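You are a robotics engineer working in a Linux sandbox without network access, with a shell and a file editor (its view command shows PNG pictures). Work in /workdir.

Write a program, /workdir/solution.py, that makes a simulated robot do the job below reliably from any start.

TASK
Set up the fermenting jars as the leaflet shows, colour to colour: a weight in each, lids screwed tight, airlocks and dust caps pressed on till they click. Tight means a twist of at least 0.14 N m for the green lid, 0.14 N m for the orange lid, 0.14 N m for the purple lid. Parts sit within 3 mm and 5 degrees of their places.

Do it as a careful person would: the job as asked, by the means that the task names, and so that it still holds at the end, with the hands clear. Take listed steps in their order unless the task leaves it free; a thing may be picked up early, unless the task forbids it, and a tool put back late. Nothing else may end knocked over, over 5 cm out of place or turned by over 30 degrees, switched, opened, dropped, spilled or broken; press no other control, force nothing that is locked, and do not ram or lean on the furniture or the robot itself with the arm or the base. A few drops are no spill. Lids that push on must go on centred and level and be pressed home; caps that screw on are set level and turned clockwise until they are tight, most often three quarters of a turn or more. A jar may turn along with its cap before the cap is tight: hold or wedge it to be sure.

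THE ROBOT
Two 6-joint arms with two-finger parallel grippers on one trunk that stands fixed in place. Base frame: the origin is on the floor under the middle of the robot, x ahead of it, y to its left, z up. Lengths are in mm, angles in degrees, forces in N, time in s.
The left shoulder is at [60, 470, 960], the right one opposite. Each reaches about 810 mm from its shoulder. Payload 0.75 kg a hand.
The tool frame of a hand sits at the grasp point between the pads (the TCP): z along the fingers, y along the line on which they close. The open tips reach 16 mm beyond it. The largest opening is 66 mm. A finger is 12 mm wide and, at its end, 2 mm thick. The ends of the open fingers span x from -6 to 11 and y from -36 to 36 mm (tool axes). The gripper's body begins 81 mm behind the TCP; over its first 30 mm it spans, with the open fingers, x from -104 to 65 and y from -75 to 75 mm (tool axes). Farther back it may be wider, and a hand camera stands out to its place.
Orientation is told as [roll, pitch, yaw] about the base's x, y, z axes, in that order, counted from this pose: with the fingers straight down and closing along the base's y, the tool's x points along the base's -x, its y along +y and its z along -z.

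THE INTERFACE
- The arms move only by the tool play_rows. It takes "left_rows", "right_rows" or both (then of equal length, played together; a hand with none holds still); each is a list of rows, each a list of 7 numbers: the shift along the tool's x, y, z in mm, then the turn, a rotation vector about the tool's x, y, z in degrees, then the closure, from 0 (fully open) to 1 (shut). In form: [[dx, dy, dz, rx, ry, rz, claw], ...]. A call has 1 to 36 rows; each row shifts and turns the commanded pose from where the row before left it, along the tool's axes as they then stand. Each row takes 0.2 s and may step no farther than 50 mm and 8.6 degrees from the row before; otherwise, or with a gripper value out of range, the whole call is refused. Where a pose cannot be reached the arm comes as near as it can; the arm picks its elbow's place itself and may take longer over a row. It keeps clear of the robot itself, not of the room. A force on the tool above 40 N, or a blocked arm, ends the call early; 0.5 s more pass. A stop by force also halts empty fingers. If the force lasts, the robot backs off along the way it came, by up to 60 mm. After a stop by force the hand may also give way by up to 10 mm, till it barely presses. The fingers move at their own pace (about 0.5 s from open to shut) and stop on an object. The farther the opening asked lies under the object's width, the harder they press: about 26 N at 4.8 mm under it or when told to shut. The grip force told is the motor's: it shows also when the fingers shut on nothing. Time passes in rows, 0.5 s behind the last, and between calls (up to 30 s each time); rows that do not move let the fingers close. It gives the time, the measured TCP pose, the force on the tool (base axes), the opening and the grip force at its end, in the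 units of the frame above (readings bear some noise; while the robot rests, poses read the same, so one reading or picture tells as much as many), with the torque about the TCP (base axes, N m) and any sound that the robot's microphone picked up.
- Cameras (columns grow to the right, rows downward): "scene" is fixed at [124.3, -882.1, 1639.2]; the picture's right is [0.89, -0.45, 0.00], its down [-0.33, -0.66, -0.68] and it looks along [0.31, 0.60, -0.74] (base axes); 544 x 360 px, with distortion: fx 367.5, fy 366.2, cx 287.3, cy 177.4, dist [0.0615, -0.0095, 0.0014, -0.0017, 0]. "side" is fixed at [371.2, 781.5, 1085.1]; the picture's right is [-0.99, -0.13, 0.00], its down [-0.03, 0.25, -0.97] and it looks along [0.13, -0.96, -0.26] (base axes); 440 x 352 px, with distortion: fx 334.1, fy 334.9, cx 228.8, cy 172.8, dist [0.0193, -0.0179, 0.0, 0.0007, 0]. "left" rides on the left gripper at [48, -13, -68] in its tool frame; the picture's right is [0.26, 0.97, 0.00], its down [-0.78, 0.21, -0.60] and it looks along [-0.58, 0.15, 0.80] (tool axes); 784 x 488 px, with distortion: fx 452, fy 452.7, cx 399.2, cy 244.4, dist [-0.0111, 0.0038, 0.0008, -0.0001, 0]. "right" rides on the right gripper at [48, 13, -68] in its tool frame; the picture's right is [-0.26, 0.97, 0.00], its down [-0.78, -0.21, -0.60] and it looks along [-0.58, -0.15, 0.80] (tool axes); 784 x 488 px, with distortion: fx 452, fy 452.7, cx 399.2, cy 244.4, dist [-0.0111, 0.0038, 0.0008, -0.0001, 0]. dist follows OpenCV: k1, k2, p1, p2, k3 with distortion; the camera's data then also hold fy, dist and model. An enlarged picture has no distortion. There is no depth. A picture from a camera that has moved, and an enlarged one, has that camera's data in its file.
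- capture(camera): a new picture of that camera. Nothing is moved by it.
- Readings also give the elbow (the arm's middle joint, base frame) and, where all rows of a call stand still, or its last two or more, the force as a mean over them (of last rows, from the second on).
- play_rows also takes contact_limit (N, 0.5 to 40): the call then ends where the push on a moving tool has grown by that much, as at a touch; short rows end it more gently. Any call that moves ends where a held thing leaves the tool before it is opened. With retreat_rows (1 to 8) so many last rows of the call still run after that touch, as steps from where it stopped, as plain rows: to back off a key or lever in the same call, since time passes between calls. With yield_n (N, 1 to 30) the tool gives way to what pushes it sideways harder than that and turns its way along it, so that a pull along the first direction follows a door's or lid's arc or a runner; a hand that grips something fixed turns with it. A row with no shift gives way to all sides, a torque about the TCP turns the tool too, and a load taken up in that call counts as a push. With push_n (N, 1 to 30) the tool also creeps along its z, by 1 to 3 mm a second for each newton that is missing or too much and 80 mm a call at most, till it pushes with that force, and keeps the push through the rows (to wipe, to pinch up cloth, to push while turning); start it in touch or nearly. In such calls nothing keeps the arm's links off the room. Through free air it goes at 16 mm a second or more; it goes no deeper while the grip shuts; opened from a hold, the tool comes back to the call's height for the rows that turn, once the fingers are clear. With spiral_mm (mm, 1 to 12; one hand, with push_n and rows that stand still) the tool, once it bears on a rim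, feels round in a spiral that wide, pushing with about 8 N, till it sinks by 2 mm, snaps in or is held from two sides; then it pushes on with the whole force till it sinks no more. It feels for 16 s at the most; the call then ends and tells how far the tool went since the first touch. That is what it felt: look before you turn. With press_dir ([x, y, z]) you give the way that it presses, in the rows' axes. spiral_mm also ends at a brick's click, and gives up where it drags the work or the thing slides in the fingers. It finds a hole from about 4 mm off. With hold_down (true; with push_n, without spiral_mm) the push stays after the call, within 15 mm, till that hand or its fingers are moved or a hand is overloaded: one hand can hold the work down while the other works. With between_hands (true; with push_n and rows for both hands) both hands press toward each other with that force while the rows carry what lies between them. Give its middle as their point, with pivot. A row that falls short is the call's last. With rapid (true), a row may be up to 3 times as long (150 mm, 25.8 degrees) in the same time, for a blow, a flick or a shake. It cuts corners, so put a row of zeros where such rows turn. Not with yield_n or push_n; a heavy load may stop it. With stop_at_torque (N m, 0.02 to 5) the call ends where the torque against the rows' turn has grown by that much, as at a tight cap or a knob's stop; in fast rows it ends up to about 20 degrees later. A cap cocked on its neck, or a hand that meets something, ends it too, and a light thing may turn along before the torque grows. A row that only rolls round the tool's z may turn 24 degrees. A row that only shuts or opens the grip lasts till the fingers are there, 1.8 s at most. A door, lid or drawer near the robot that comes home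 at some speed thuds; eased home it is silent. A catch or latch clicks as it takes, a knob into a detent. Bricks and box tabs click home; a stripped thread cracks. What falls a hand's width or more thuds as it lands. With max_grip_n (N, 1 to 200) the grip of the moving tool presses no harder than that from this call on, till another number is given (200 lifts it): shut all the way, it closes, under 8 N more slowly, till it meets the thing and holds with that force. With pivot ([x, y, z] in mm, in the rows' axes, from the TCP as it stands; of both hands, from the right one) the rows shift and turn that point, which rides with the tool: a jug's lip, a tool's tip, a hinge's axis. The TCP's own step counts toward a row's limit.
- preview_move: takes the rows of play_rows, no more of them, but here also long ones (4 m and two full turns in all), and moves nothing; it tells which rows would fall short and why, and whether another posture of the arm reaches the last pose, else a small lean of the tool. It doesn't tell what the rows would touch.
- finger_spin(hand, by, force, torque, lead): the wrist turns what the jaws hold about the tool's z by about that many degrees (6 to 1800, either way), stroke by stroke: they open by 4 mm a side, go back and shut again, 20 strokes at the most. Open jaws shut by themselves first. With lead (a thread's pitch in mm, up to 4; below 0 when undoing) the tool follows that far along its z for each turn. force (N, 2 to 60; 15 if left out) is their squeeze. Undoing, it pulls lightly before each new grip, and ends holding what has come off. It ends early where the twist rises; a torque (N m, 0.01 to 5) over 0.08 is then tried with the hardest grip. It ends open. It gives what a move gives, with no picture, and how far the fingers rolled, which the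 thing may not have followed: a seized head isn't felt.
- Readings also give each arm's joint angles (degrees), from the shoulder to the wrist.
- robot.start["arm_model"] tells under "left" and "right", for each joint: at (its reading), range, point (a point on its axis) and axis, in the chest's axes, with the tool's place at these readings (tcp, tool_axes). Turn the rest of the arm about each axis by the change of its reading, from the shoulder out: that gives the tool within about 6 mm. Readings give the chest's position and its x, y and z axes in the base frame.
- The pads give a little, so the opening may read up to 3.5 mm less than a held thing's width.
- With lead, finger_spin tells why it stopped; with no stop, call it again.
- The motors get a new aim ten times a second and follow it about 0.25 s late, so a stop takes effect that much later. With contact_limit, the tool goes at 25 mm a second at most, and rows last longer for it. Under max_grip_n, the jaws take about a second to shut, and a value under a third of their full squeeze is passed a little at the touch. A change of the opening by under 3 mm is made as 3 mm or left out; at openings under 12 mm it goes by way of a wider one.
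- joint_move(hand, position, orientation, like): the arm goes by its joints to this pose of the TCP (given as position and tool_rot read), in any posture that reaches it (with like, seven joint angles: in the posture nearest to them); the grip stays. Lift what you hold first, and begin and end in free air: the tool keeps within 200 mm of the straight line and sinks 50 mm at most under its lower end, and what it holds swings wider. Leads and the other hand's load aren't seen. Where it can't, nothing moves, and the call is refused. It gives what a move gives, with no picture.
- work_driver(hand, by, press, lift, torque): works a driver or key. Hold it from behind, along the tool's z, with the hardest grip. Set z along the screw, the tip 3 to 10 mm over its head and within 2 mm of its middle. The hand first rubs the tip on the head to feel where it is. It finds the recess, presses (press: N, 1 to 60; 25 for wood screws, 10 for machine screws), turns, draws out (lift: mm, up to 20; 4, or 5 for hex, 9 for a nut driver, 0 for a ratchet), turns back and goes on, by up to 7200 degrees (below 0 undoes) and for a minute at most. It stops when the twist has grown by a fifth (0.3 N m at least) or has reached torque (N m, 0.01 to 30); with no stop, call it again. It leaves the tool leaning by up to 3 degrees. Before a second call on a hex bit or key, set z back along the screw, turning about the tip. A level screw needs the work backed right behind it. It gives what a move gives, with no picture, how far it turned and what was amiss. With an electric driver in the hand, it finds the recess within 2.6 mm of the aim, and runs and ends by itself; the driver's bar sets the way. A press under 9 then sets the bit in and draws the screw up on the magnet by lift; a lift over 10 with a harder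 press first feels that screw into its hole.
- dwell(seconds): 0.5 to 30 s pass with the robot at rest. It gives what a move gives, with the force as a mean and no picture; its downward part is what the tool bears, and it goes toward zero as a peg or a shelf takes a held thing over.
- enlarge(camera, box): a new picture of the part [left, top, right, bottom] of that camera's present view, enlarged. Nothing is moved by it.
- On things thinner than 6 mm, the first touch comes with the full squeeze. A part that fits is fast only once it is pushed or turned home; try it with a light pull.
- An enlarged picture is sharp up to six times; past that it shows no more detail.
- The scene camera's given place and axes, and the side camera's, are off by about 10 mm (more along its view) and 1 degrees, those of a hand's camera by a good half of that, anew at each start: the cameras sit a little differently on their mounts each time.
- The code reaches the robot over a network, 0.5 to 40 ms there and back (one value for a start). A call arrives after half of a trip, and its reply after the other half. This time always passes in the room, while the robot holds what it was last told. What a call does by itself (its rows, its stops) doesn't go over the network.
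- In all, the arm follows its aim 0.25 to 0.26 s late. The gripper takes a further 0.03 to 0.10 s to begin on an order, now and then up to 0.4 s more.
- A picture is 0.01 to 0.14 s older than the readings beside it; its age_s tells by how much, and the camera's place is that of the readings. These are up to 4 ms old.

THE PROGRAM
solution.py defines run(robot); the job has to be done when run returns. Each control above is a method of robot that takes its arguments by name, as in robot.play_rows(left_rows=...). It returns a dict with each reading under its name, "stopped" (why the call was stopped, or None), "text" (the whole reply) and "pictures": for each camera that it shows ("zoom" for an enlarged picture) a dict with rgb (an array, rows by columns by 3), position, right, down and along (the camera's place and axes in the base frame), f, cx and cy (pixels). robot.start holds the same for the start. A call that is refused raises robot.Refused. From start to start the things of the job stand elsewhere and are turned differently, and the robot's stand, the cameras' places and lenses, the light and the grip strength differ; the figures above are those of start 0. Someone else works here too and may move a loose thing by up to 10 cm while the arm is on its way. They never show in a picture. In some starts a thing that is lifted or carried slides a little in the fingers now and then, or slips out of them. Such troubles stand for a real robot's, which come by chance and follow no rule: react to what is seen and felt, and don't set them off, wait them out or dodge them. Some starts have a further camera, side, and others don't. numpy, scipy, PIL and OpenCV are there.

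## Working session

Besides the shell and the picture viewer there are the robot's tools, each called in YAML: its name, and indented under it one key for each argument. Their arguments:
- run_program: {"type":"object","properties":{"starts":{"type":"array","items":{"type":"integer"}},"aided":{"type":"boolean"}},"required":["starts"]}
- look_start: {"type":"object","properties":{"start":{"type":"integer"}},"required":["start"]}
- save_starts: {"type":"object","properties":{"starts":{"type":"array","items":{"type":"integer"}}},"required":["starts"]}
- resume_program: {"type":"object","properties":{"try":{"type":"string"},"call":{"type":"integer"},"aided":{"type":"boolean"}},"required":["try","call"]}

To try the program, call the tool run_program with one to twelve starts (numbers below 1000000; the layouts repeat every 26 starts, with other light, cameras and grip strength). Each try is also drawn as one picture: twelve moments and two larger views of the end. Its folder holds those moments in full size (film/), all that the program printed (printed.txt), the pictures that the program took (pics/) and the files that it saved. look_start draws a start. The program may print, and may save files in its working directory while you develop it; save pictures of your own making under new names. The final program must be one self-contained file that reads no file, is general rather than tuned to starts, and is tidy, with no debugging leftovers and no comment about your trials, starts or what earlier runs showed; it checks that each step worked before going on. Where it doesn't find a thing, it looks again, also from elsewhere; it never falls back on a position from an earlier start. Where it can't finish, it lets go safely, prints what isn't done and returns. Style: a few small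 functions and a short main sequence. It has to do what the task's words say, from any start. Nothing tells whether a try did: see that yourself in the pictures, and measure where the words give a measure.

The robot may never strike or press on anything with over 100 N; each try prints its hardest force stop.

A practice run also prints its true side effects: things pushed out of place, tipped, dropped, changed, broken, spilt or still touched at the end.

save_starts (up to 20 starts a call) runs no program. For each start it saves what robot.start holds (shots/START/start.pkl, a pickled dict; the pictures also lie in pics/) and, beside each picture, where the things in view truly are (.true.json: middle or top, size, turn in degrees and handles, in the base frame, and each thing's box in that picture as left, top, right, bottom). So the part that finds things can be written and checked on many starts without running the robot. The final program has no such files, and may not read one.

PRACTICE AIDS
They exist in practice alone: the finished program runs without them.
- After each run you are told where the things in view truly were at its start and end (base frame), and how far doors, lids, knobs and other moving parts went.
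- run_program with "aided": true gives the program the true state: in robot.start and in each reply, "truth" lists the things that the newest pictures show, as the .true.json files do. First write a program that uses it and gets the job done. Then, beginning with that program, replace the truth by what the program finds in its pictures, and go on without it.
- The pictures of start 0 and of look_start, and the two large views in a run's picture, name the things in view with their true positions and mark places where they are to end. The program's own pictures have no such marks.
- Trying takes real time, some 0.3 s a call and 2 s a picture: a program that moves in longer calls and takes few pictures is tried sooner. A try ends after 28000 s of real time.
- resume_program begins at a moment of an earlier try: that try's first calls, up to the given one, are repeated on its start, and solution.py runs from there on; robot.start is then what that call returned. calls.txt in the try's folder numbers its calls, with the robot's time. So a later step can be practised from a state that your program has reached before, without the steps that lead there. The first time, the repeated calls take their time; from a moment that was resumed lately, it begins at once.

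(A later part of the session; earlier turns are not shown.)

```bash
cd /workdir && cat src/f_steps.py
```

```text
# ---------------------------------------------------------------- planning

WORK_PLACE = upright([368, -80, TABLE], -90)   # of the holder: both arms reach all its wells there
PAD = np.array([0, 0, 10.0])                   # the middle of the pads in the tool frame
CARRY_HEIGHT = 58                              # of the holder: it clears the small parts even if it slides
ANY_TILT = (0, 15, 30, 40)
AMPLE = 11                                     # spare room beyond which more is no better
HOLDER_HOLDS = [((0, -39.3, 0), 180, 16), ((47.5, 0, 0), 90, 33),   # place, azimuth and width
                ((-47.5, 0, 0), 90, 33), ((0, 39.3, 0), 180, 16)]


@dataclass
class Way:
    """How a thing gets somewhere: the arm, its poses for taking it and for setting it, and a score."""
    arm: Arm
    take: np.ndarray
    put: np.ndarray
    score: float = 0.0


def hand_on(kind, foot, azimuth, tilt):
    """The tool pose for holding a thing; an airlock barely in reach is held higher up, nearer the fingertips."""
    higher, nearer = (kind is AIRLOCK) * np.clip([tilt - 40, (tilt - 61) / 3], 0, [22, 3])
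    axes = attitude(azimuth, tilt)
    return frame(foot + UP * (kind.grip_z + higher) - axes @ (PAD + UP * nearer), axes)


def standoff(kind, pose):
    """The pose from which the hand goes straight along its fingers to hold a thing."""
    return backed(pose, min((kind.height - kind.grip_z + 22) / -pose[2, 2], 66))


def spare_room(arm, kind, pose, blocks):
    """What a hand that goes to this pose and lifts from there has to spare, to the blocks and in its joints."""
    q, before = arm.joints(pose), standoff(kind, pose)
    if q is None or arm.joints(raised(pose, 45), reach=600) is None or arm.joints(before, reach=596) is None:
        return -np.inf
    joint_room = min((70 - q[1]) * 8, q[2] - 27, (140 - abs(q[3])) / 3, q[4] - 11)
    return min(clearance([pose, (pose + before) / 2, before], kind.opening, blocks) - 5, joint_room, AMPLE)


def best_hold(arm, kind, foot, tilt, blocks):
    """The score and the pose of the roomiest hold on a thing that stands at foot."""
    best = (-np.inf, None)
    for turn in sorted(range(-60, 61, 10) if tilt > 15 else range(-160, 161, 20), key=abs):
        if AMPLE - abs(turn) / 30 > best[0]:
            pose = hand_on(kind, foot, arm.bearing(foot) + turn, tilt)
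            room = spare_room(arm, kind, pose, blocks)
            if room > 0 and room - abs(turn) / 30 > best[0]:
                best = (room - abs(turn) / 30, pose)
    return best


def plan(bench, part, goal, tilts, onto=None):
    """The best way to bring the part's foot to the goal, or None."""
    if part.fallen:
        return None
    ends = (part.at, bench.blocks(part, part.on, *part.bears)), (goal, bench.blocks(part, onto, *part.bears))
    for arm in bench.arms_for(part.kind):
        best = Way(arm, None, None, -np.inf)
        for rank, tilt in enumerate(tilts):
            if AMPLE - rank > best.score:
                (first, take), (second, put) = (best_hold(arm, part.kind, foot, tilt, blocks) for foot, blocks in ends)
                best = max(best, Way(arm, take, put, min(first, second) - rank), key=lambda way: way.score)
        if best.take is not None:
            return best
    return None


def plan_fitting(bench, part):
    return plan(bench, part, part.seat, part.kind.tilts, part.target)


def usable(bench, part, foot):
    """Whether a part at foot leaves the work place free and can be taken in its turn, with the jars standing there."""
    kind = part.kind
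    holder = Block(WORK_PLACE, HOLDER_HALF, 0, TABLE + HOLDER.height)
    jars = Block(WORK_PLACE, (WELL_PITCH, 0), JAR.radius, max(kind.home_z + kind.height, JAR.home_z + JAR.height))
    later = [footprint(other) for other in bench.parts if other.kind.home_z > kind.home_z]
    blocks, seat = bench.fixtures + [holder, jars] + later, part.seat_at(WORK_PLACE)
    return holder.distance(foot) > kind.radius + 12 and any(
        best_hold(arm, kind, foot, tilt, blocks)[0] > 3 and best_hold(arm, kind, seat, tilt, [])[0] > 3
        for arm in bench.arms_for(kind) for tilt in kind.tilts)


def free_spots(bench, part, radius):
    """The spots on the table with so much room around them, the nearest to the part first."""
    spots = np.array([(x, y, TABLE) for x, y in product(range(320, 621, 20), range(-510, 331, 20))])
    spots = spots[np.min([block.distance(spots) for block in bench.blocks(part)], 0) > radius + 25]
    return sorted(spots, key=lambda spot: norm(spot - part.at))


def plan_parking(bench, part, away_from=()):
    """A way to the nearest free spot from which the part can be fitted, or None."""
    spots = (spot for spot in free_spots(bench, part, part.kind.radius)
             if all(block.distance(spot) > 140 for block in away_from))
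    ways = (plan(bench, part, spot, ANY_TILT) for spot in spots if usable(bench, part, spot))
    return next(filter(None, islice(ways, 20)), None)


def middle_hold(arm, place, tilt, blocks):
    """The roomiest hold around the middle of a jar at this place, with the hand so tilted from its axis; or None."""
    holds = [place @ hand_on(replace(JAR, grip_z=60), np.zeros(3), azimuth, tilt) for azimuth in range(0, 360, 6)]
    rooms = [(spare_room(arm, JAR, hold, blocks) * (1 - abs(hold[2, 1])), hold) for hold in holds if hold[2, 2] < -0.3]
    rooms.sort(key=lambda room: -room[0])
    return next((hold for room, hold in rooms if room > 0 and arm.ascent(arm.joints(hold), TABLE + 220)), None)


def plan_righting(bench, jar):
    """A way to stand a fallen jar up or, failing that, to lay it down with its mouth toward the arm."""
    blocks = bench.blocks(jar) + [replace(TABLE_TOP, top=TABLE - 4)]
    takes = [(arm, sign * tilt, middle_hold(arm, jar.pose, sign * tilt, blocks))
             for tilt, sign, arm in product((45, 55, 35, 65, 80, 95, 110, 125, 140), (1, -1), bench.arms)]
    takes = [(arm, tilt, take) for arm, tilt, take in takes if take is not None]
    goals = [(upright(spot), arm, tilt, take)
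             for spot in free_spots(bench, jar, JAR.radius)[:120:4] for arm, tilt, take in takes if abs(tilt) < 70]
    goals += [(lying(spot, arm.bearing(spot) + turn), arm, tilt, take)
              for spot in free_spots(bench, jar, JAR.height / 2)[::4] for arm, tilt, take in takes
              for turn in (180, 140, 220)]
    ways = (Way(arm, take, middle_hold(arm, goal, tilt, blocks)) for goal, arm, tilt, take in goals)
    return next((way for way in ways if way.put is not None), None)


def plan_carrying(bench, holder, goal):
    """A way to carry the holder by the wood around its middle well."""
    for (point, azimuth, width), arm, tilt in product(HOLDER_HOLDS, bench.arms_for(HOLDER), HOLDER.tilts):
        hold = hand_on(HOLDER, np.array(point), azimuth, tilt)
        ends = [place @ hold for place in (holder.pose, goal)]
        HOLDER.width, HOLDER.opening = width, width + 18
        if all(spare_room(arm, HOLDER, pose, bench.blocks(holder)) > 3
               and arm.joints(raised(pose, CARRY_HEIGHT)) is not None
               for pose in ends):
            return Way(arm, *ends)
    return None


# ---------------------------------------------------------------- handling

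IN_HAND = np.array([3, 0.5, 3, 0.5, 1, 1e-3])
SEATED = np.array([5, 5, 3, 1, 1, 1e-3])
SNUG = 0.2    # N m as read, with the wrist's friction: a lid that resists so much may be at its stop
TIGHT = 0.2   # N m net of that friction: the twist asked for and a margin


def check_grip(arm):
    if abs(arm.gap - arm.held.kind.width) > 4.5:
        raise Trouble(f"the {arm.held} has slipped in the fingers")


def reachable(arm, poses):
    """The first of the poses that the arm can take."""
    for pose in poses:
        if arm.joints(pose) is not None:
            return pose
    raise Trouble(f"the {arm.side} arm doesn't reach")


def clear_of(arm, kind, pose):
    """The standoff, or as much of it as the arm reaches."""
    return reachable(arm, np.linspace(standoff(kind, pose), pose, 9)[:5])


def grasp(bench, arm, thing, pose, roll=None):
    """Goes to a thing along the fingers and closes them on it."""
    before = clear_of(arm, thing.kind, pose)
    if roll is not None or norm(difference(arm.pose, before)) > 8 or abs(arm.gap - thing.kind.opening) > 3:
        arm.opening = thing.kind.opening
        bench.go(arm, arm.joints(before, roll))
    arm.settle(before, pose[:3, 1:2].T, within=1.5)
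    arm.move(pose, step=8)
    arm.settle(pose, np.eye(3), within=2.5)
    if norm((arm.pose - pose)[:3, 3]) > 6:
        raise Trouble(f"the fingers are held up on their way to the {thing}")
    arm.grip(0)
    if abs(arm.gap - thing.kind.width) > 4.5:
        arm.grip(thing.kind.opening)
        raise Trouble(f"the fingers don't hold the {thing} as they should")
    arm.held, arm.took, thing.origin = thing, pose, replace(thing)
    if thing.kind is HOLDER and bench.holder_place is None:
        bench.holder_place = thing.pose
    across = arm.pose[:3, 1]
    centred = upright(thing.at + across * (across @ (arm.pose[:3, 3] - thing.at)), azimuth_of(across) - 90)
    thing.put(thing.pose if thing.kind is HOLDER or thing.fallen else centred, arm)


def make_room(bench, thing, planner, *arguments):
    """Parks the thing's neighbours, the nearest first, till the planner finds a way to take it; gives that way."""
    place = footprint(thing)
    for part in sorted(bench.parts, key=lambda part: place.distance(part.at) - part.kind.height / 2):
        near = part.on is None and part is not thing and place.distance(part.at) < 110
        if near and plan_parking(bench, part, [place]):
            park(bench, part, [place])
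            way = planner(bench, thing, *arguments)
            if way:
                return way
    raise Trouble(f"there is no way to take the {thing}")


def get_hold(bench, thing, planner, *arguments):
    """Looks where the thing is now and grasps it in the way that the planner gives."""
    for _ in range(4):
        way = planner(bench, thing, *arguments) or make_room(bench, thing, planner, *arguments)
        before = thing.pose
        way.arm.opening = thing.kind.opening
        bench.locate(way.arm, thing, standoff(thing.kind, way.take))
        way.take = thing.pose @ inv(before) @ way.take
        if norm(difference(thing.pose, before)) < 5 and way.arm.joints(way.take) is not None:
            grasp(bench, way.arm, thing, way.take)
            return way
    raise Trouble(f"the {thing} isn't seen at one place")


def take(bench, thing, planner, *arguments):
    """Gets hold of the thing and lifts it; gives the way that was planned for it."""
    way = get_hold(bench, thing, planner, *arguments)
    way.arm.load = thing.kind.weight
    way.arm.move(reachable(way.arm, [raised(way.take, by) for by in (40, 30)]), step=8)
    check_grip(way.arm)
    return way


def holding(arm, pose, foot, headroom):
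    """The tool pose, turned about as the given one, at which the held thing stands at foot, as upright as can be."""
    lean = np.degrees(np.cross((pose @ arm.held.local)[:3, 2], UP))
    turns = [rot(lean * part) @ pose[:3, :3] for part in (1, 0.7, 0.4, 0)]
    above = [frame(foot + UP * headroom - axes @ arm.held.local[:3, 3], axes) for axes in turns]
    return raised(reachable(arm, above), -headroom)


def measure_held(arm):
    """Corrects from a picture how the thing lies in the fingers, where it may have slid down."""
    thing = arm.held
    slides = np.arange(0, thing.kind.height - thing.kind.grip_z + 8, 4)
    match = View(arm).best_fit(thing, np.outer(slides, -UP), IN_HAND)
    if match.quality > GOOD:
        thing.put(match.pose, arm)
    check_grip(arm)


def lower(bench, arm, pose, foot, travel):
    """Lowers the held thing into its seat at foot, trying round about if it catches; gives the tool pose there."""
    thing = arm.held
    bench.go(arm, arm.joints(reachable(arm, [raised(pose, travel + by) for by in (18, 14, 10)])))
    for n in range(15):
        if n % 5 == 0:
            measure_held(arm)
            pose = holding(arm, pose, foot, travel + 12)
        aim = shifted(pose, rot(UP * 137.5 * n)[0] * min(n, 1.3 + n / 7))
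        arm.move(raised(aim, travel + 4), step=8)
        arm.settle(raised(aim, travel + 4))
        arm.move(raised(aim, max(travel - 9, 0)), step=4)
        if thing.at[2] - foot[2] < max(travel - 5, 4):
            pose, arm.load = frame([*arm.pose[:2, 3], pose[2, 3]], pose[:3, :3]), 0
            arm.move(pose, step=5, force=-UP)
            check_grip(arm)
            return pose
        arm.move(raised(aim, travel + 6), step=8)
    raise Trouble(f"the {thing} doesn't go in")


def press(arm, pose):
    """Presses the held part, harder and harder, till it clicks."""
    for force in (6, 11, 16, 22, 27, 32):
        if "snap" not in arm.heard:
            arm.move(raised(pose, max(0, arm.pose[2, 3] - pose[2, 3] - 2)), force=-force * UP)
    if "snap" not in arm.heard:
        raise Trouble(f"the {arm.held} didn't click")


def let_be(arm, on):
    """Notes that the held thing has come to rest on another or on the table."""
    thing, arm.held, arm.load = arm.held, None, 0
    if thing.fallen:
        thing.put(lying(apply(thing.pose, UP * JAR.height / 2), yaw_of(thing.pose @ inv(ON_ITS_SIDE))), None)
    else:
        thing.put(upright([*thing.at[:2], thing.kind.home_z if on else thing.kind.rest_z], yaw_of(thing.pose)), on)


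def release(arm, on):
    """Takes the push off, lets the held thing go where it stands and draws the hand back."""
    thing, arm.load = arm.held, 0
    arm.follow([arm.q], rest=1)
    let_be(arm, on)
    arm.grip(thing.kind.opening)
    arm.move(clear_of(arm, thing.kind, arm.pose), step=12)


def stroke(bench, arm, lid, height):
    """Turns the lid, which is so far from home, by most of a turn or till it is tight; tells whether it is.

    Pressing down keeps the jar from turning along. The fingers bear a hard press only briefly before they slide.
    """
    def joints(rise, roll):
        pose = reachable(arm, [hand_on(LID, np.r_[lid.seat[:2], LID.home_z + rise], 0, 0)])
        return np.r_[arm.joints(pose)[:5], min(roll, 165)]

    start, snug, tight = joints(height, -165), False, False
    grasp(bench, arm, lid, arm.tool(start), start)
    while not tight and arm.q[5] < 155 and height > -4:
        arm.follow([joints(height - 0.3, arm.q[5] + (0 if snug else 30))], force=-(20 if snug else 12) * UP)
        tight = snug and arm.wring(TIGHT)
        snug, height = arm.twist > SNUG, apply(arm.pose, PAD)[2] - LID.grip_z - LID.home_z
    release(arm, lid.target)
    return tight


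def screw(bench, lid):
    if not any(stroke(bench, bench.arms[1], lid, height) for height in (7, 4, 2, 2, 2)):
        raise Trouble(f"the {lid} doesn't get tight")


def shove(arm, poses):
    """Pushes through the poses, making up for the arm's give with more force."""
    force = np.zeros(3)
    for pose in poses:
        arm.move(pose, force=force)
        levers = arm.jacobian(arm.q)[:2]
        give = levers / np.degrees(STIFFNESS) @ levers.T * 1000   # mm per N
        force[:2] += 0.5 * np.linalg.solve(give, (pose - arm.pose)[:2, 3])
        force *= 20 / max(norm(force), 20)
    arm.follow([arm.q])


def push(bench, way, turn):
    """Pushes the holder along one of its axes with the tips of the open fingers, turning it evenly as it goes.

    It goes as far as an arm reaches, and tells whether that was any way at all.
    """
    holder, ahead, options = bench.holder, way / norm(way), []
    places = [holder.pose @ upright(rot(UP * turn * part / 2) @ way * part, turn * part)
              for part in np.linspace(0, 1, int(norm(way) / 12) + 2)]
    for arm, tilt in product(bench.arms_for(HOLDER), (45, 50, 40, 55, 36)):
        axes = attitude(azimuth_of(ahead), tilt)
        hand = frame(UP * 29 - ahead * (np.abs(ahead[:2]) @ HOLDER_HALF + 13), axes)
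        before = holder.pose @ shifted(hand, -8 * ahead)
        free = lambda pose: arm.joints(pose, reach=597) is not None and clearance([pose], WIDEST, bench.fixtures) > 0
        options.append((arm, list(takewhile(free, [raised(before, 30), before, *(place @ hand for place in places)]))))
    arm, poses = max(options, key=lambda option: len(option[1]))
    if len(poses) < 4:
        return False
    arm.opening = WIDEST
    bench.go(arm, arm.joints(poses[0]))
    arm.move(poses[1], step=8)
    shove(arm, poses[2:])
    holder.put(places[len(poses) - 3], None)
    arm.move(backed(arm.pose, 25), step=12)
    return True


# ---------------------------------------------------------------- the steps of the job

def park(bench, part, away_from=()):
    way = take(bench, part, plan_parking, away_from)
    lower(bench, way.arm, way.put, np.r_[apply(way.put, PAD)[:2], TABLE], 0)
    release(way.arm, None)


def stand_up(bench, jar):
    way = take(bench, jar, plan_righting)
    bench.go(way.arm, way.arm.joints(raised(way.put, 25)))
    way.arm.move(way.put, step=5)
    release(way.arm, None)
    bench.locate(way.arm, jar, way.arm.pose)


def clear_work_place(bench):
    """Parks the parts that are in the way, till a fresh look finds none."""
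    def in_the_way(part):
        return not part.seated and norm(part.at - WORK_PLACE[:3, 3]) < 320 and not usable(bench, part, part.at)

    for _ in range(3):
        for part in filter(in_the_way, bench.parts):
            park(bench, part)
        bench.review(WORK_PLACE[:3, 3])
        if not any(map(in_the_way, bench.parts)):
            return
    raise Trouble("the work place doesn't get clear")


def carry_holder(bench, goal):
    holder = bench.holder
    arm = take(bench, holder, plan_carrying, goal).arm
    start, end = (raised(place, CARRY_HEIGHT) for place in (holder.origin.pose, goal))
    detours = [nudged(start, difference(end, start) * part - [0, aside, 0, 0, 0, 0])
               for aside in range(0, 121, 20) for part in (0.5, 0.3, 0.15)]
    routes = [[place @ inv(holder.local) for place in (start, via, end)] for via in detours]
    swept = lambda route: [nudged(a, difference(b, a) * part)
                           for a, b in zip(route, route[1:]) for part in np.linspace(0, 1, 9)]
    room = lambda route: min(clearance(swept(route), arm.gap, bench.blocks(holder), holder), 15)
    for pose in max(routes, key=room):
        arm.move(pose, step=12)
        check_grip(arm)
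    pose = goal @ inv(holder.local)
    arm.move(pose, step=6)
    arm.settle(raised(pose, arm.pose[2, 3] - pose[2, 3]), within=3)   # having slid, it comes down early
    release(arm, None)
    bench.locate(arm, holder, arm.pose)
    if holder.perched or norm(holder.at - goal[:3, 3]) > 12:
        raise Trouble("the holder doesn't stand where it was set down")


def drag_holder(bench, goal):
    """Draws the loaded holder over the table by its middle jar, allowing for the jar's play."""
    holder, jar = bench.holder, bench.parts[1]
    way = get_hold(bench, jar, plan, jar.at, (55, 60, 50, 45, 40), holder)
    arm, shift = way.arm, (goal - holder.pose)[:3, 3] * (1, 1, 0)
    play = shift / norm(shift) * 9
    try:
        shove(arm, [shifted(way.take, (shift + play) * part)
                    for part in [*np.linspace(0, 1, int(norm(shift) / 12) + 3)[1:], 1, 1]])
        arm.move(shifted(arm.pose, -play))
    finally:
        holder.put(shifted(holder.pose, (arm.pose - way.take)[:3, 3] * (1, 1, 0)), None)
        release(arm, holder)
    bench.locate(arm, holder)


def bring_holder(bench):
    clear_work_place(bench)
    (drag_holder if bench.holder.bears else carry_holder)(bench, WORK_PLACE)


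def astray(bench):
    """Whether the holder has been moved off the work place and offers a hold to bring it back."""
    return norm(bench.holder.at - WORK_PLACE[:3, 3]) > 14 and (bench.parts[1].done or not bench.holder.bears)


def set_in_place(bench, part):
    """Takes the part, lowers it into its seat and presses it home if it is one that clicks."""
    if plan_fitting(bench, part) is None:
        park(bench, part)
    way = plan_fitting(bench, part)
    if way is None:
        raise Trouble(f"there is no way to fit the {part}")
    way.arm.opening = WIDEST
    bench.locate(way.arm, part.target, standoff(part.kind, way.put))
    if astray(bench):
        raise Trouble("the holder has been moved")
    way = take(bench, part, plan_fitting)
    way.arm.heard = ""
    pose = lower(bench, way.arm, way.put, part.seat, part.kind.travel)
    try:
        if part.kind in (AIRLOCK, CAP):
            press(way.arm, pose)
    finally:
        release(way.arm, part.target)


def centre(bench, weight):
    """Draws a weight that lies to one side to the middle of its jar, going by pictures that show them both."""
    miss, extra = lambda: (weight.seat - weight.at) * (1, 1, 0), np.zeros(3)
    for tries in range(10):
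        view = bench.locate(bench.busy, weight, bench.busy.pose, SEATED)
        bench.measure(view, weight.target)
        bench.measure(view, weight, SEATED)
        way = norm(miss()) > 0.9 + 0.1 * tries and plan_fitting(bench, weight)
        if not way:
            return
        extra += 0.25 * miss()   # makes up for friction in such a short move
        grasp(bench, way.arm, weight, way.take)
        way.arm.move(shifted(way.arm.pose, miss() + extra))
        release(way.arm, weight.target)


def fit_one(bench, kind):
    """Fits the next part of this kind that can be got at, and checks that it is seated."""
    if astray(bench):
        bring_holder(bench)
    left = [part for part in bench.parts if part.kind is kind and not part.done]
    part = next((part for part in left if part.seated or plan_fitting(bench, part)), left[0])
    if not (part.seated and kind is LID):
        set_in_place(bench, part)
    if kind is LID:
        screw(bench, part)
    if kind in (JAR, WEIGHT, LID):
        bench.locate(bench.busy, part, bench.busy.pose, sigma=SEATED)
        if part.at[2] > max(part.seat[2], kind.home_z) + 3.5 or norm((part.at - part.seat)[:2]) > 6:
            raise Trouble(f"the {part} isn't seated")
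    if kind is WEIGHT:
        centre(bench, part)
    part.done = True


def slide_back(bench):
    """Pushes the holder back to its place: first lengthwise, then ahead in stages."""
    for _ in range(8):
        bench.locate(bench.busy or bench.arms[1], bench.holder)
        rest = inv(bench.holder.pose) @ bench.holder_place
        ahead, turn = rest[1, 3], yaw_of(rest)
        aside = rest[0, 3] + ahead * np.tan(np.radians(turn / 2))
        stage = ahead / max(1, np.ceil(ahead / 100))
        if abs(aside) > 18 and push(bench, np.array([aside, 0, 0]), 0):
            continue
        if ahead < 12:
            break
        if not push(bench, np.array([0, stage, 0]), np.clip(turn * stage / ahead, -stage / 6, stage / 6)):
            if ahead < 100:
                break
            drag_holder(bench, bench.holder.pose @ frame([0, 30, 0]))   # there is no room behind it
    if norm(bench.holder.at - bench.holder_place[:3, 3]) > 40:
        raise Trouble("the holder is not back in its place")


def put_back(bench, arm):
    """Puts the held thing where it was taken, or else straight down."""
    origin = arm.held.origin
    try:
        if origin.fallen or origin.kind is HOLDER:
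            bench.go(arm, arm.joints(raised(arm.took, 25)))
            arm.move(arm.took, step=5)
        else:
            lower(bench, arm, arm.took, origin.at, 15)
    except Trouble:
        arm.load, height = 0, np.inf
        while arm.gap > 4 and arm.pose[2, 3] < height - 3:
            height = arm.pose[2, 3]
            arm.move(raised(arm.pose, -7), step=4)
    release(arm, origin.on)


def free_hand(bench):
    """Gets the working arm clear and in step again, with empty fingers."""
    arm = bench.busy or bench.arms[0]
    thing = arm.held
    if thing and arm.gap < 4:
        let_be(arm, None)
        arm.opening = WIDEST
    elif thing and thing.kind is LID and thing.origin.seated:
        release(arm, thing.target)
    with suppress(Trouble):
        arm.rise(60)
    arm.jump(arm.q)
    if arm.held:
        put_back(bench, arm)


def recover(bench):
    """Frees the hand, looks at what is around it and rights a holder or a jar that has fallen."""
    point, holder = (bench.busy or bench.arms[0]).pose[:3, 3], bench.holder
    free_hand(bench)
    if holder.origin and not holder.bears:
        bench.locate(bench.arms[1], holder, spots=FROM_AFAR)
        if holder.perched:
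            carry_holder(bench, bench.holder_place)
    bench.review(point)
    for jar, _ in product(bench.parts, range(3)):
        if jar.fallen:
            stand_up(bench, jar)


def attempt(bench, step, *arguments):
    """Does a step, starting it afresh a few times if it goes wrong."""
    for tries in range(6):
        try:
            if tries:
                recover(bench)
            return step(bench, *arguments)
        except Trouble as trouble:
            print(f"{step.__name__}: {trouble}")
    raise Trouble(f"{step.__name__} keeps going wrong")
```

```bash
cd /workdir && cat src/e_bench.py src/g_main.py
```

```text
# ---------------------------------------------------------------- getting about and looking

def box(*ranges):
    """Points on the faces of a box."""
    points = np.array(list(product(*(np.linspace(low, high, int((high - low) / 15) + 2) for low, high in ranges))))
    return points[((points == points.min(0)) | (points == points.max(0))).any(1)]


HAND = np.vstack([box((-27, 29), (-62, 62), (-80, -55)), box((-20, 20), (-75, 75), (-110, -80)),
                  box((-106, -50), (-30, 30), (-150, -102)), box((25, 68), (-30, 30), (-92, -60)),
                  box((-35, 35), (-35, 35), (-170, -110))])
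TABLE_TOP = Block(frame(), (2000, 2000), 0, TABLE)
SURROUNDINGS = [Block(frame(), (182, 700), 0, 834),   # the robot's trunk, and the cluttered parts of the table
                Block(frame([950, 350, 0]), (200, 500), 0, 950), Block(frame([625, 620, 0]), (225, 200), 0, 900)]
HOMES = {"left": frame([300, 330, 1020], attitude(-30, 0)), "right": frame([330, -450, 1000], attitude(5, 0))}
SURVEY = {"right": [(523, -376, 1000, -49, -20), (574, -416, 1000, 68, 0), (315, -447, 920, 66, -10),
                    (547, -325, 960, 12, -10), (513, -353, 1000, 68, -20), (355, -291, 960, 55, -20),
                    (417, -93, 960, 41, 10), (375, -62, 960, 16, 0)],
          "left": [(338, 124, 1000, -46, -20), (397, 89, 960, -101, -20), (488, 103, 960, -112, 20),
                   (473, 116, 960, -74, 20), (490, 210, 960, -57, -10), (431, 187, 960, -3, -10),
                   (445, 155, 1000, 20, -20), (424, 183, 960, 30, 0)]}   # TCP, azimuth and tilt
IN_VIEW = np.array([(0, 0, 80), (-25, 0, 130), (-55, 0, 190), (-90, 0, 260)])   # in the tool frame, near to far
FROM_AFAR = IN_VIEW[:1:-1]


def clearance(poses, opening, blocks, held=None):
    """How near a hand at these poses comes to the blocks, and its body to the table."""
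    finger = np.linspace(FINGER[:-1], FINGER[1:], 3).reshape(-1, 3) + (0, opening / 2, 0)
    parts = [HAND, finger, finger * (1, -1, 1)]
    if held:
        half = HOLDER_HALF if held.kind is HOLDER else [0.9 * held.kind.radius] * 2
        parts.append(apply(held.local, box((-half[0], half[0]), (-half[1], half[1]), (0, held.kind.height))))
    points = np.array([apply(pose, np.vstack(parts)) for pose in poses])
    lowest_body, points = points[:, :len(HAND), 2].min(), points.reshape(-1, 3)
    gaps = [block.distance(points[points[:, 2] < block.top + 25]).min(initial=25) for block in blocks]
    return min([lowest_body - TABLE, *gaps])


class Bench:
    """The two arms, and what is known of the things on the table."""

    def __init__(self, robot):
        self.arms = [Arm(robot, side) for side in ("left", "right")]
        self.busy, self.fixtures = None, list(SURROUNDINGS)
        self.holder, self.holder_place, self.parts = Thing(HOLDER, "orange"), None, []
        made = {(HOLDER, colour): self.holder for colour in COLOURS}
        for kind in (JAR, WEIGHT, LID, AIRLOCK, CAP):
            for colour in COLOURS[::-1] if kind.side == "left" else COLOURS:   # the arm's farthest well first
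                made[kind, colour] = Thing(kind, "white" if kind is WEIGHT else colour, target=made[kind.base, colour])
                self.parts.append(made[kind, colour])

    @property
    def known(self):
        return [thing for thing in [self.holder, *self.parts] if thing.local is not None]

    def arms_for(self, kind):
        return sorted(self.arms, key=lambda arm: arm.side != kind.side)

    def blocks(self, *but):
        return self.fixtures + [footprint(thing) for thing in self.known if thing not in but]

    def go(self, arm, goal):
        """Moves to the joint angles goal, rising as far as it takes to pass over everything."""
        if goal is None:
            raise Trouble(f"the {arm.side} arm doesn't reach")
        if self.busy is not arm:
            self.withdraw()
        self.busy, blocks = arm, self.blocks(arm.held) + [TABLE_TOP]
        room = lambda path: clearance(map(arm.tool, path), max(arm.gap, arm.opening), blocks, arm.held)
        for height in np.arange(min(arm.pose[2, 3], arm.tool(goal)[2, 3]), 1120, 25):
            up, down = arm.ascent(arm.q, height), arm.ascent(goal, height)
            if up and down:
                across = swing(up[-1], down[-1])
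                if room(across) > 20 and room(up + down) > min(2, room([arm.q, goal]) - 1):
                    arm.follow(up[1:] + across + down[-2::-1])
                    return arm.jump(arm.q)
        raise Trouble(f"the {arm.side} arm finds no free way")

    def withdraw(self):
        if self.busy:
            self.go(self.busy, self.busy.joints(HOMES[self.busy.side]))
        self.busy = None

    def look(self, arm, q):
        if np.abs(q - arm.q).max() > 1.5 or abs(arm.gap - arm.opening) > 3:
            self.go(arm, q)
        return View(arm)

    def survey(self):
        for arm in self.arms:
            arm.jump(arm.joints(HOMES[arm.side]))
        views = [self.look(arm, arm.joints(frame(row[:3], attitude(*row[3:]))))
                 for arm in self.arms[::-1] for row in SURVEY[arm.side]]
        things = sorted([self.holder, *self.parts], key=lambda thing: thing.kind is WEIGHT)
        calibrate(self.arms, things, views)
        for thing in things:
            if thing.local is None:
                alike = [other.at for other in self.known if other.kind is thing.kind]
                self.search(thing, np.mean(alike, 0) if alike else np.mean(WORK_AREA, 0))
        rack = [thing.at for thing in things if thing.kind is AIRLOCK]
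        self.fixtures.append(Block(upright(np.mean(rack, 0), azimuth_of(rack[2] - rack[1])), (98, 22), 0, TABLE + 21))

    def vantages(self, arm, point, hand=None, spots=IN_VIEW):
        """Rows of free joint angles, near to far, from which to look at the point; first from this pose of the hand."""
        facing = lambda axes: [frame(point - axes @ spot, axes) for spot in spots]
        rows = [] if hand is None else [[backed(hand, by) for by in (0, 15, 30, 50)] + facing(hand[:3, :3])]
        rows += [facing(attitude(arm.bearing(point) + turn, tilt))
                 for turn in (0, -40, 40, -80, 80) for tilt in (15, 0, 30)]
        for row in rows:
            places = (arm.joints(pose, reach=600) for pose in row)
            yield (q for q in places if q is not None and clearance([arm.tool(q)], arm.opening, self.blocks()) > 8)

    def measure(self, view, thing, sigma=STANDING):
        """Corrects the thing's place from a picture; tells whether it is there."""
        match = view.best_fit(thing, AROUND, sigma, self.known)
        if match.quality > GOOD:
            level = upright(match.pose[:3, 3], yaw_of(match.pose))
            thing.put(match.pose if thing.fallen or thing.perched else level, thing.on)
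        return match.quality > GOOD

    def in_view(self, camera, thing):
        return camera.visible(thing, thing.pose, self.known)[1] > enough(thing) + 0.1

    def locate(self, arm, thing, hand=None, sigma=STANDING, spots=IN_VIEW):
        """Measures the thing's place, if it can be from this pose of the hand, and gives the picture.

        A loose thing is searched for. For a seated one that isn't made out, the holder is measured instead.
        """
        rows = self.vantages(arm, apply(thing.pose, UP * thing.kind.paint_z), hand, spots)
        places = (next((q for q in row if self.in_view(Camera(arm, q, arm.opening), thing)), None) for row in rows)
        for q in islice((q for q in places if q is not None), 3):
            view = self.look(arm, q)
            if self.measure(view, thing, sigma) or (thing.on is None and find(thing, [view], self.known)):
                return view
        return self.locate(arm, self.holder) if thing.seated else self.search(thing, thing.at)

    def review(self, point):
        """Makes sure of the loose parts around a point, as someone may have moved them."""
        left = [part for part in self.parts
                if part in self.known and part.on is None and norm((part.at - point)[:2]) < 300]
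        while left:
            part, *left = sorted(left, key=lambda part: part.at[1])
            arm = self.arms[int(part.at[1] < 0)]
            arm.opening = WIDEST
            with suppress(Trouble):   # it is looked for again in its turn
                view = self.locate(arm, part, spots=FROM_AFAR)
                left = [other for other in left if not (self.in_view(view, other) and self.measure(view, other))]

    def search(self, thing, start):
        """Looks over the table for a thing, from the point start outward."""
        grid = [np.array([x, y, TABLE]) for x, y in product((380, 540, 700), range(-500, 341, 140))]
        for point in [np.r_[start[:2], TABLE], *sorted(grid, key=lambda point: norm(point[:2] - start[:2]))]:
            arm = self.arms[int(point[1] < 0)]
            arm.opening = WIDEST
            for q in islice((q for row in self.vantages(arm, point, spots=FROM_AFAR) for q in row), 1):
                view = self.look(arm, q)
                if find(thing, [view], self.known):
                    return view
        raise Trouble(f"the {thing} is nowhere to be seen")


def run(robot):
    bench = Bench(robot)
    try:
        attempt(bench, Bench.survey)
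        attempt(bench, bring_holder)
        for part in bench.parts:
            attempt(bench, fit_one, part.kind)
        attempt(bench, slide_back)
    except Trouble:
        left = [str(part) for part in bench.parts if not part.done]
        print("Not done:", ", ".join(left + ["holder back in its place"]))
        with suppress(Trouble):
            free_hand(bench)
    with suppress(Trouble):
        attempt(bench, Bench.withdraw)
```

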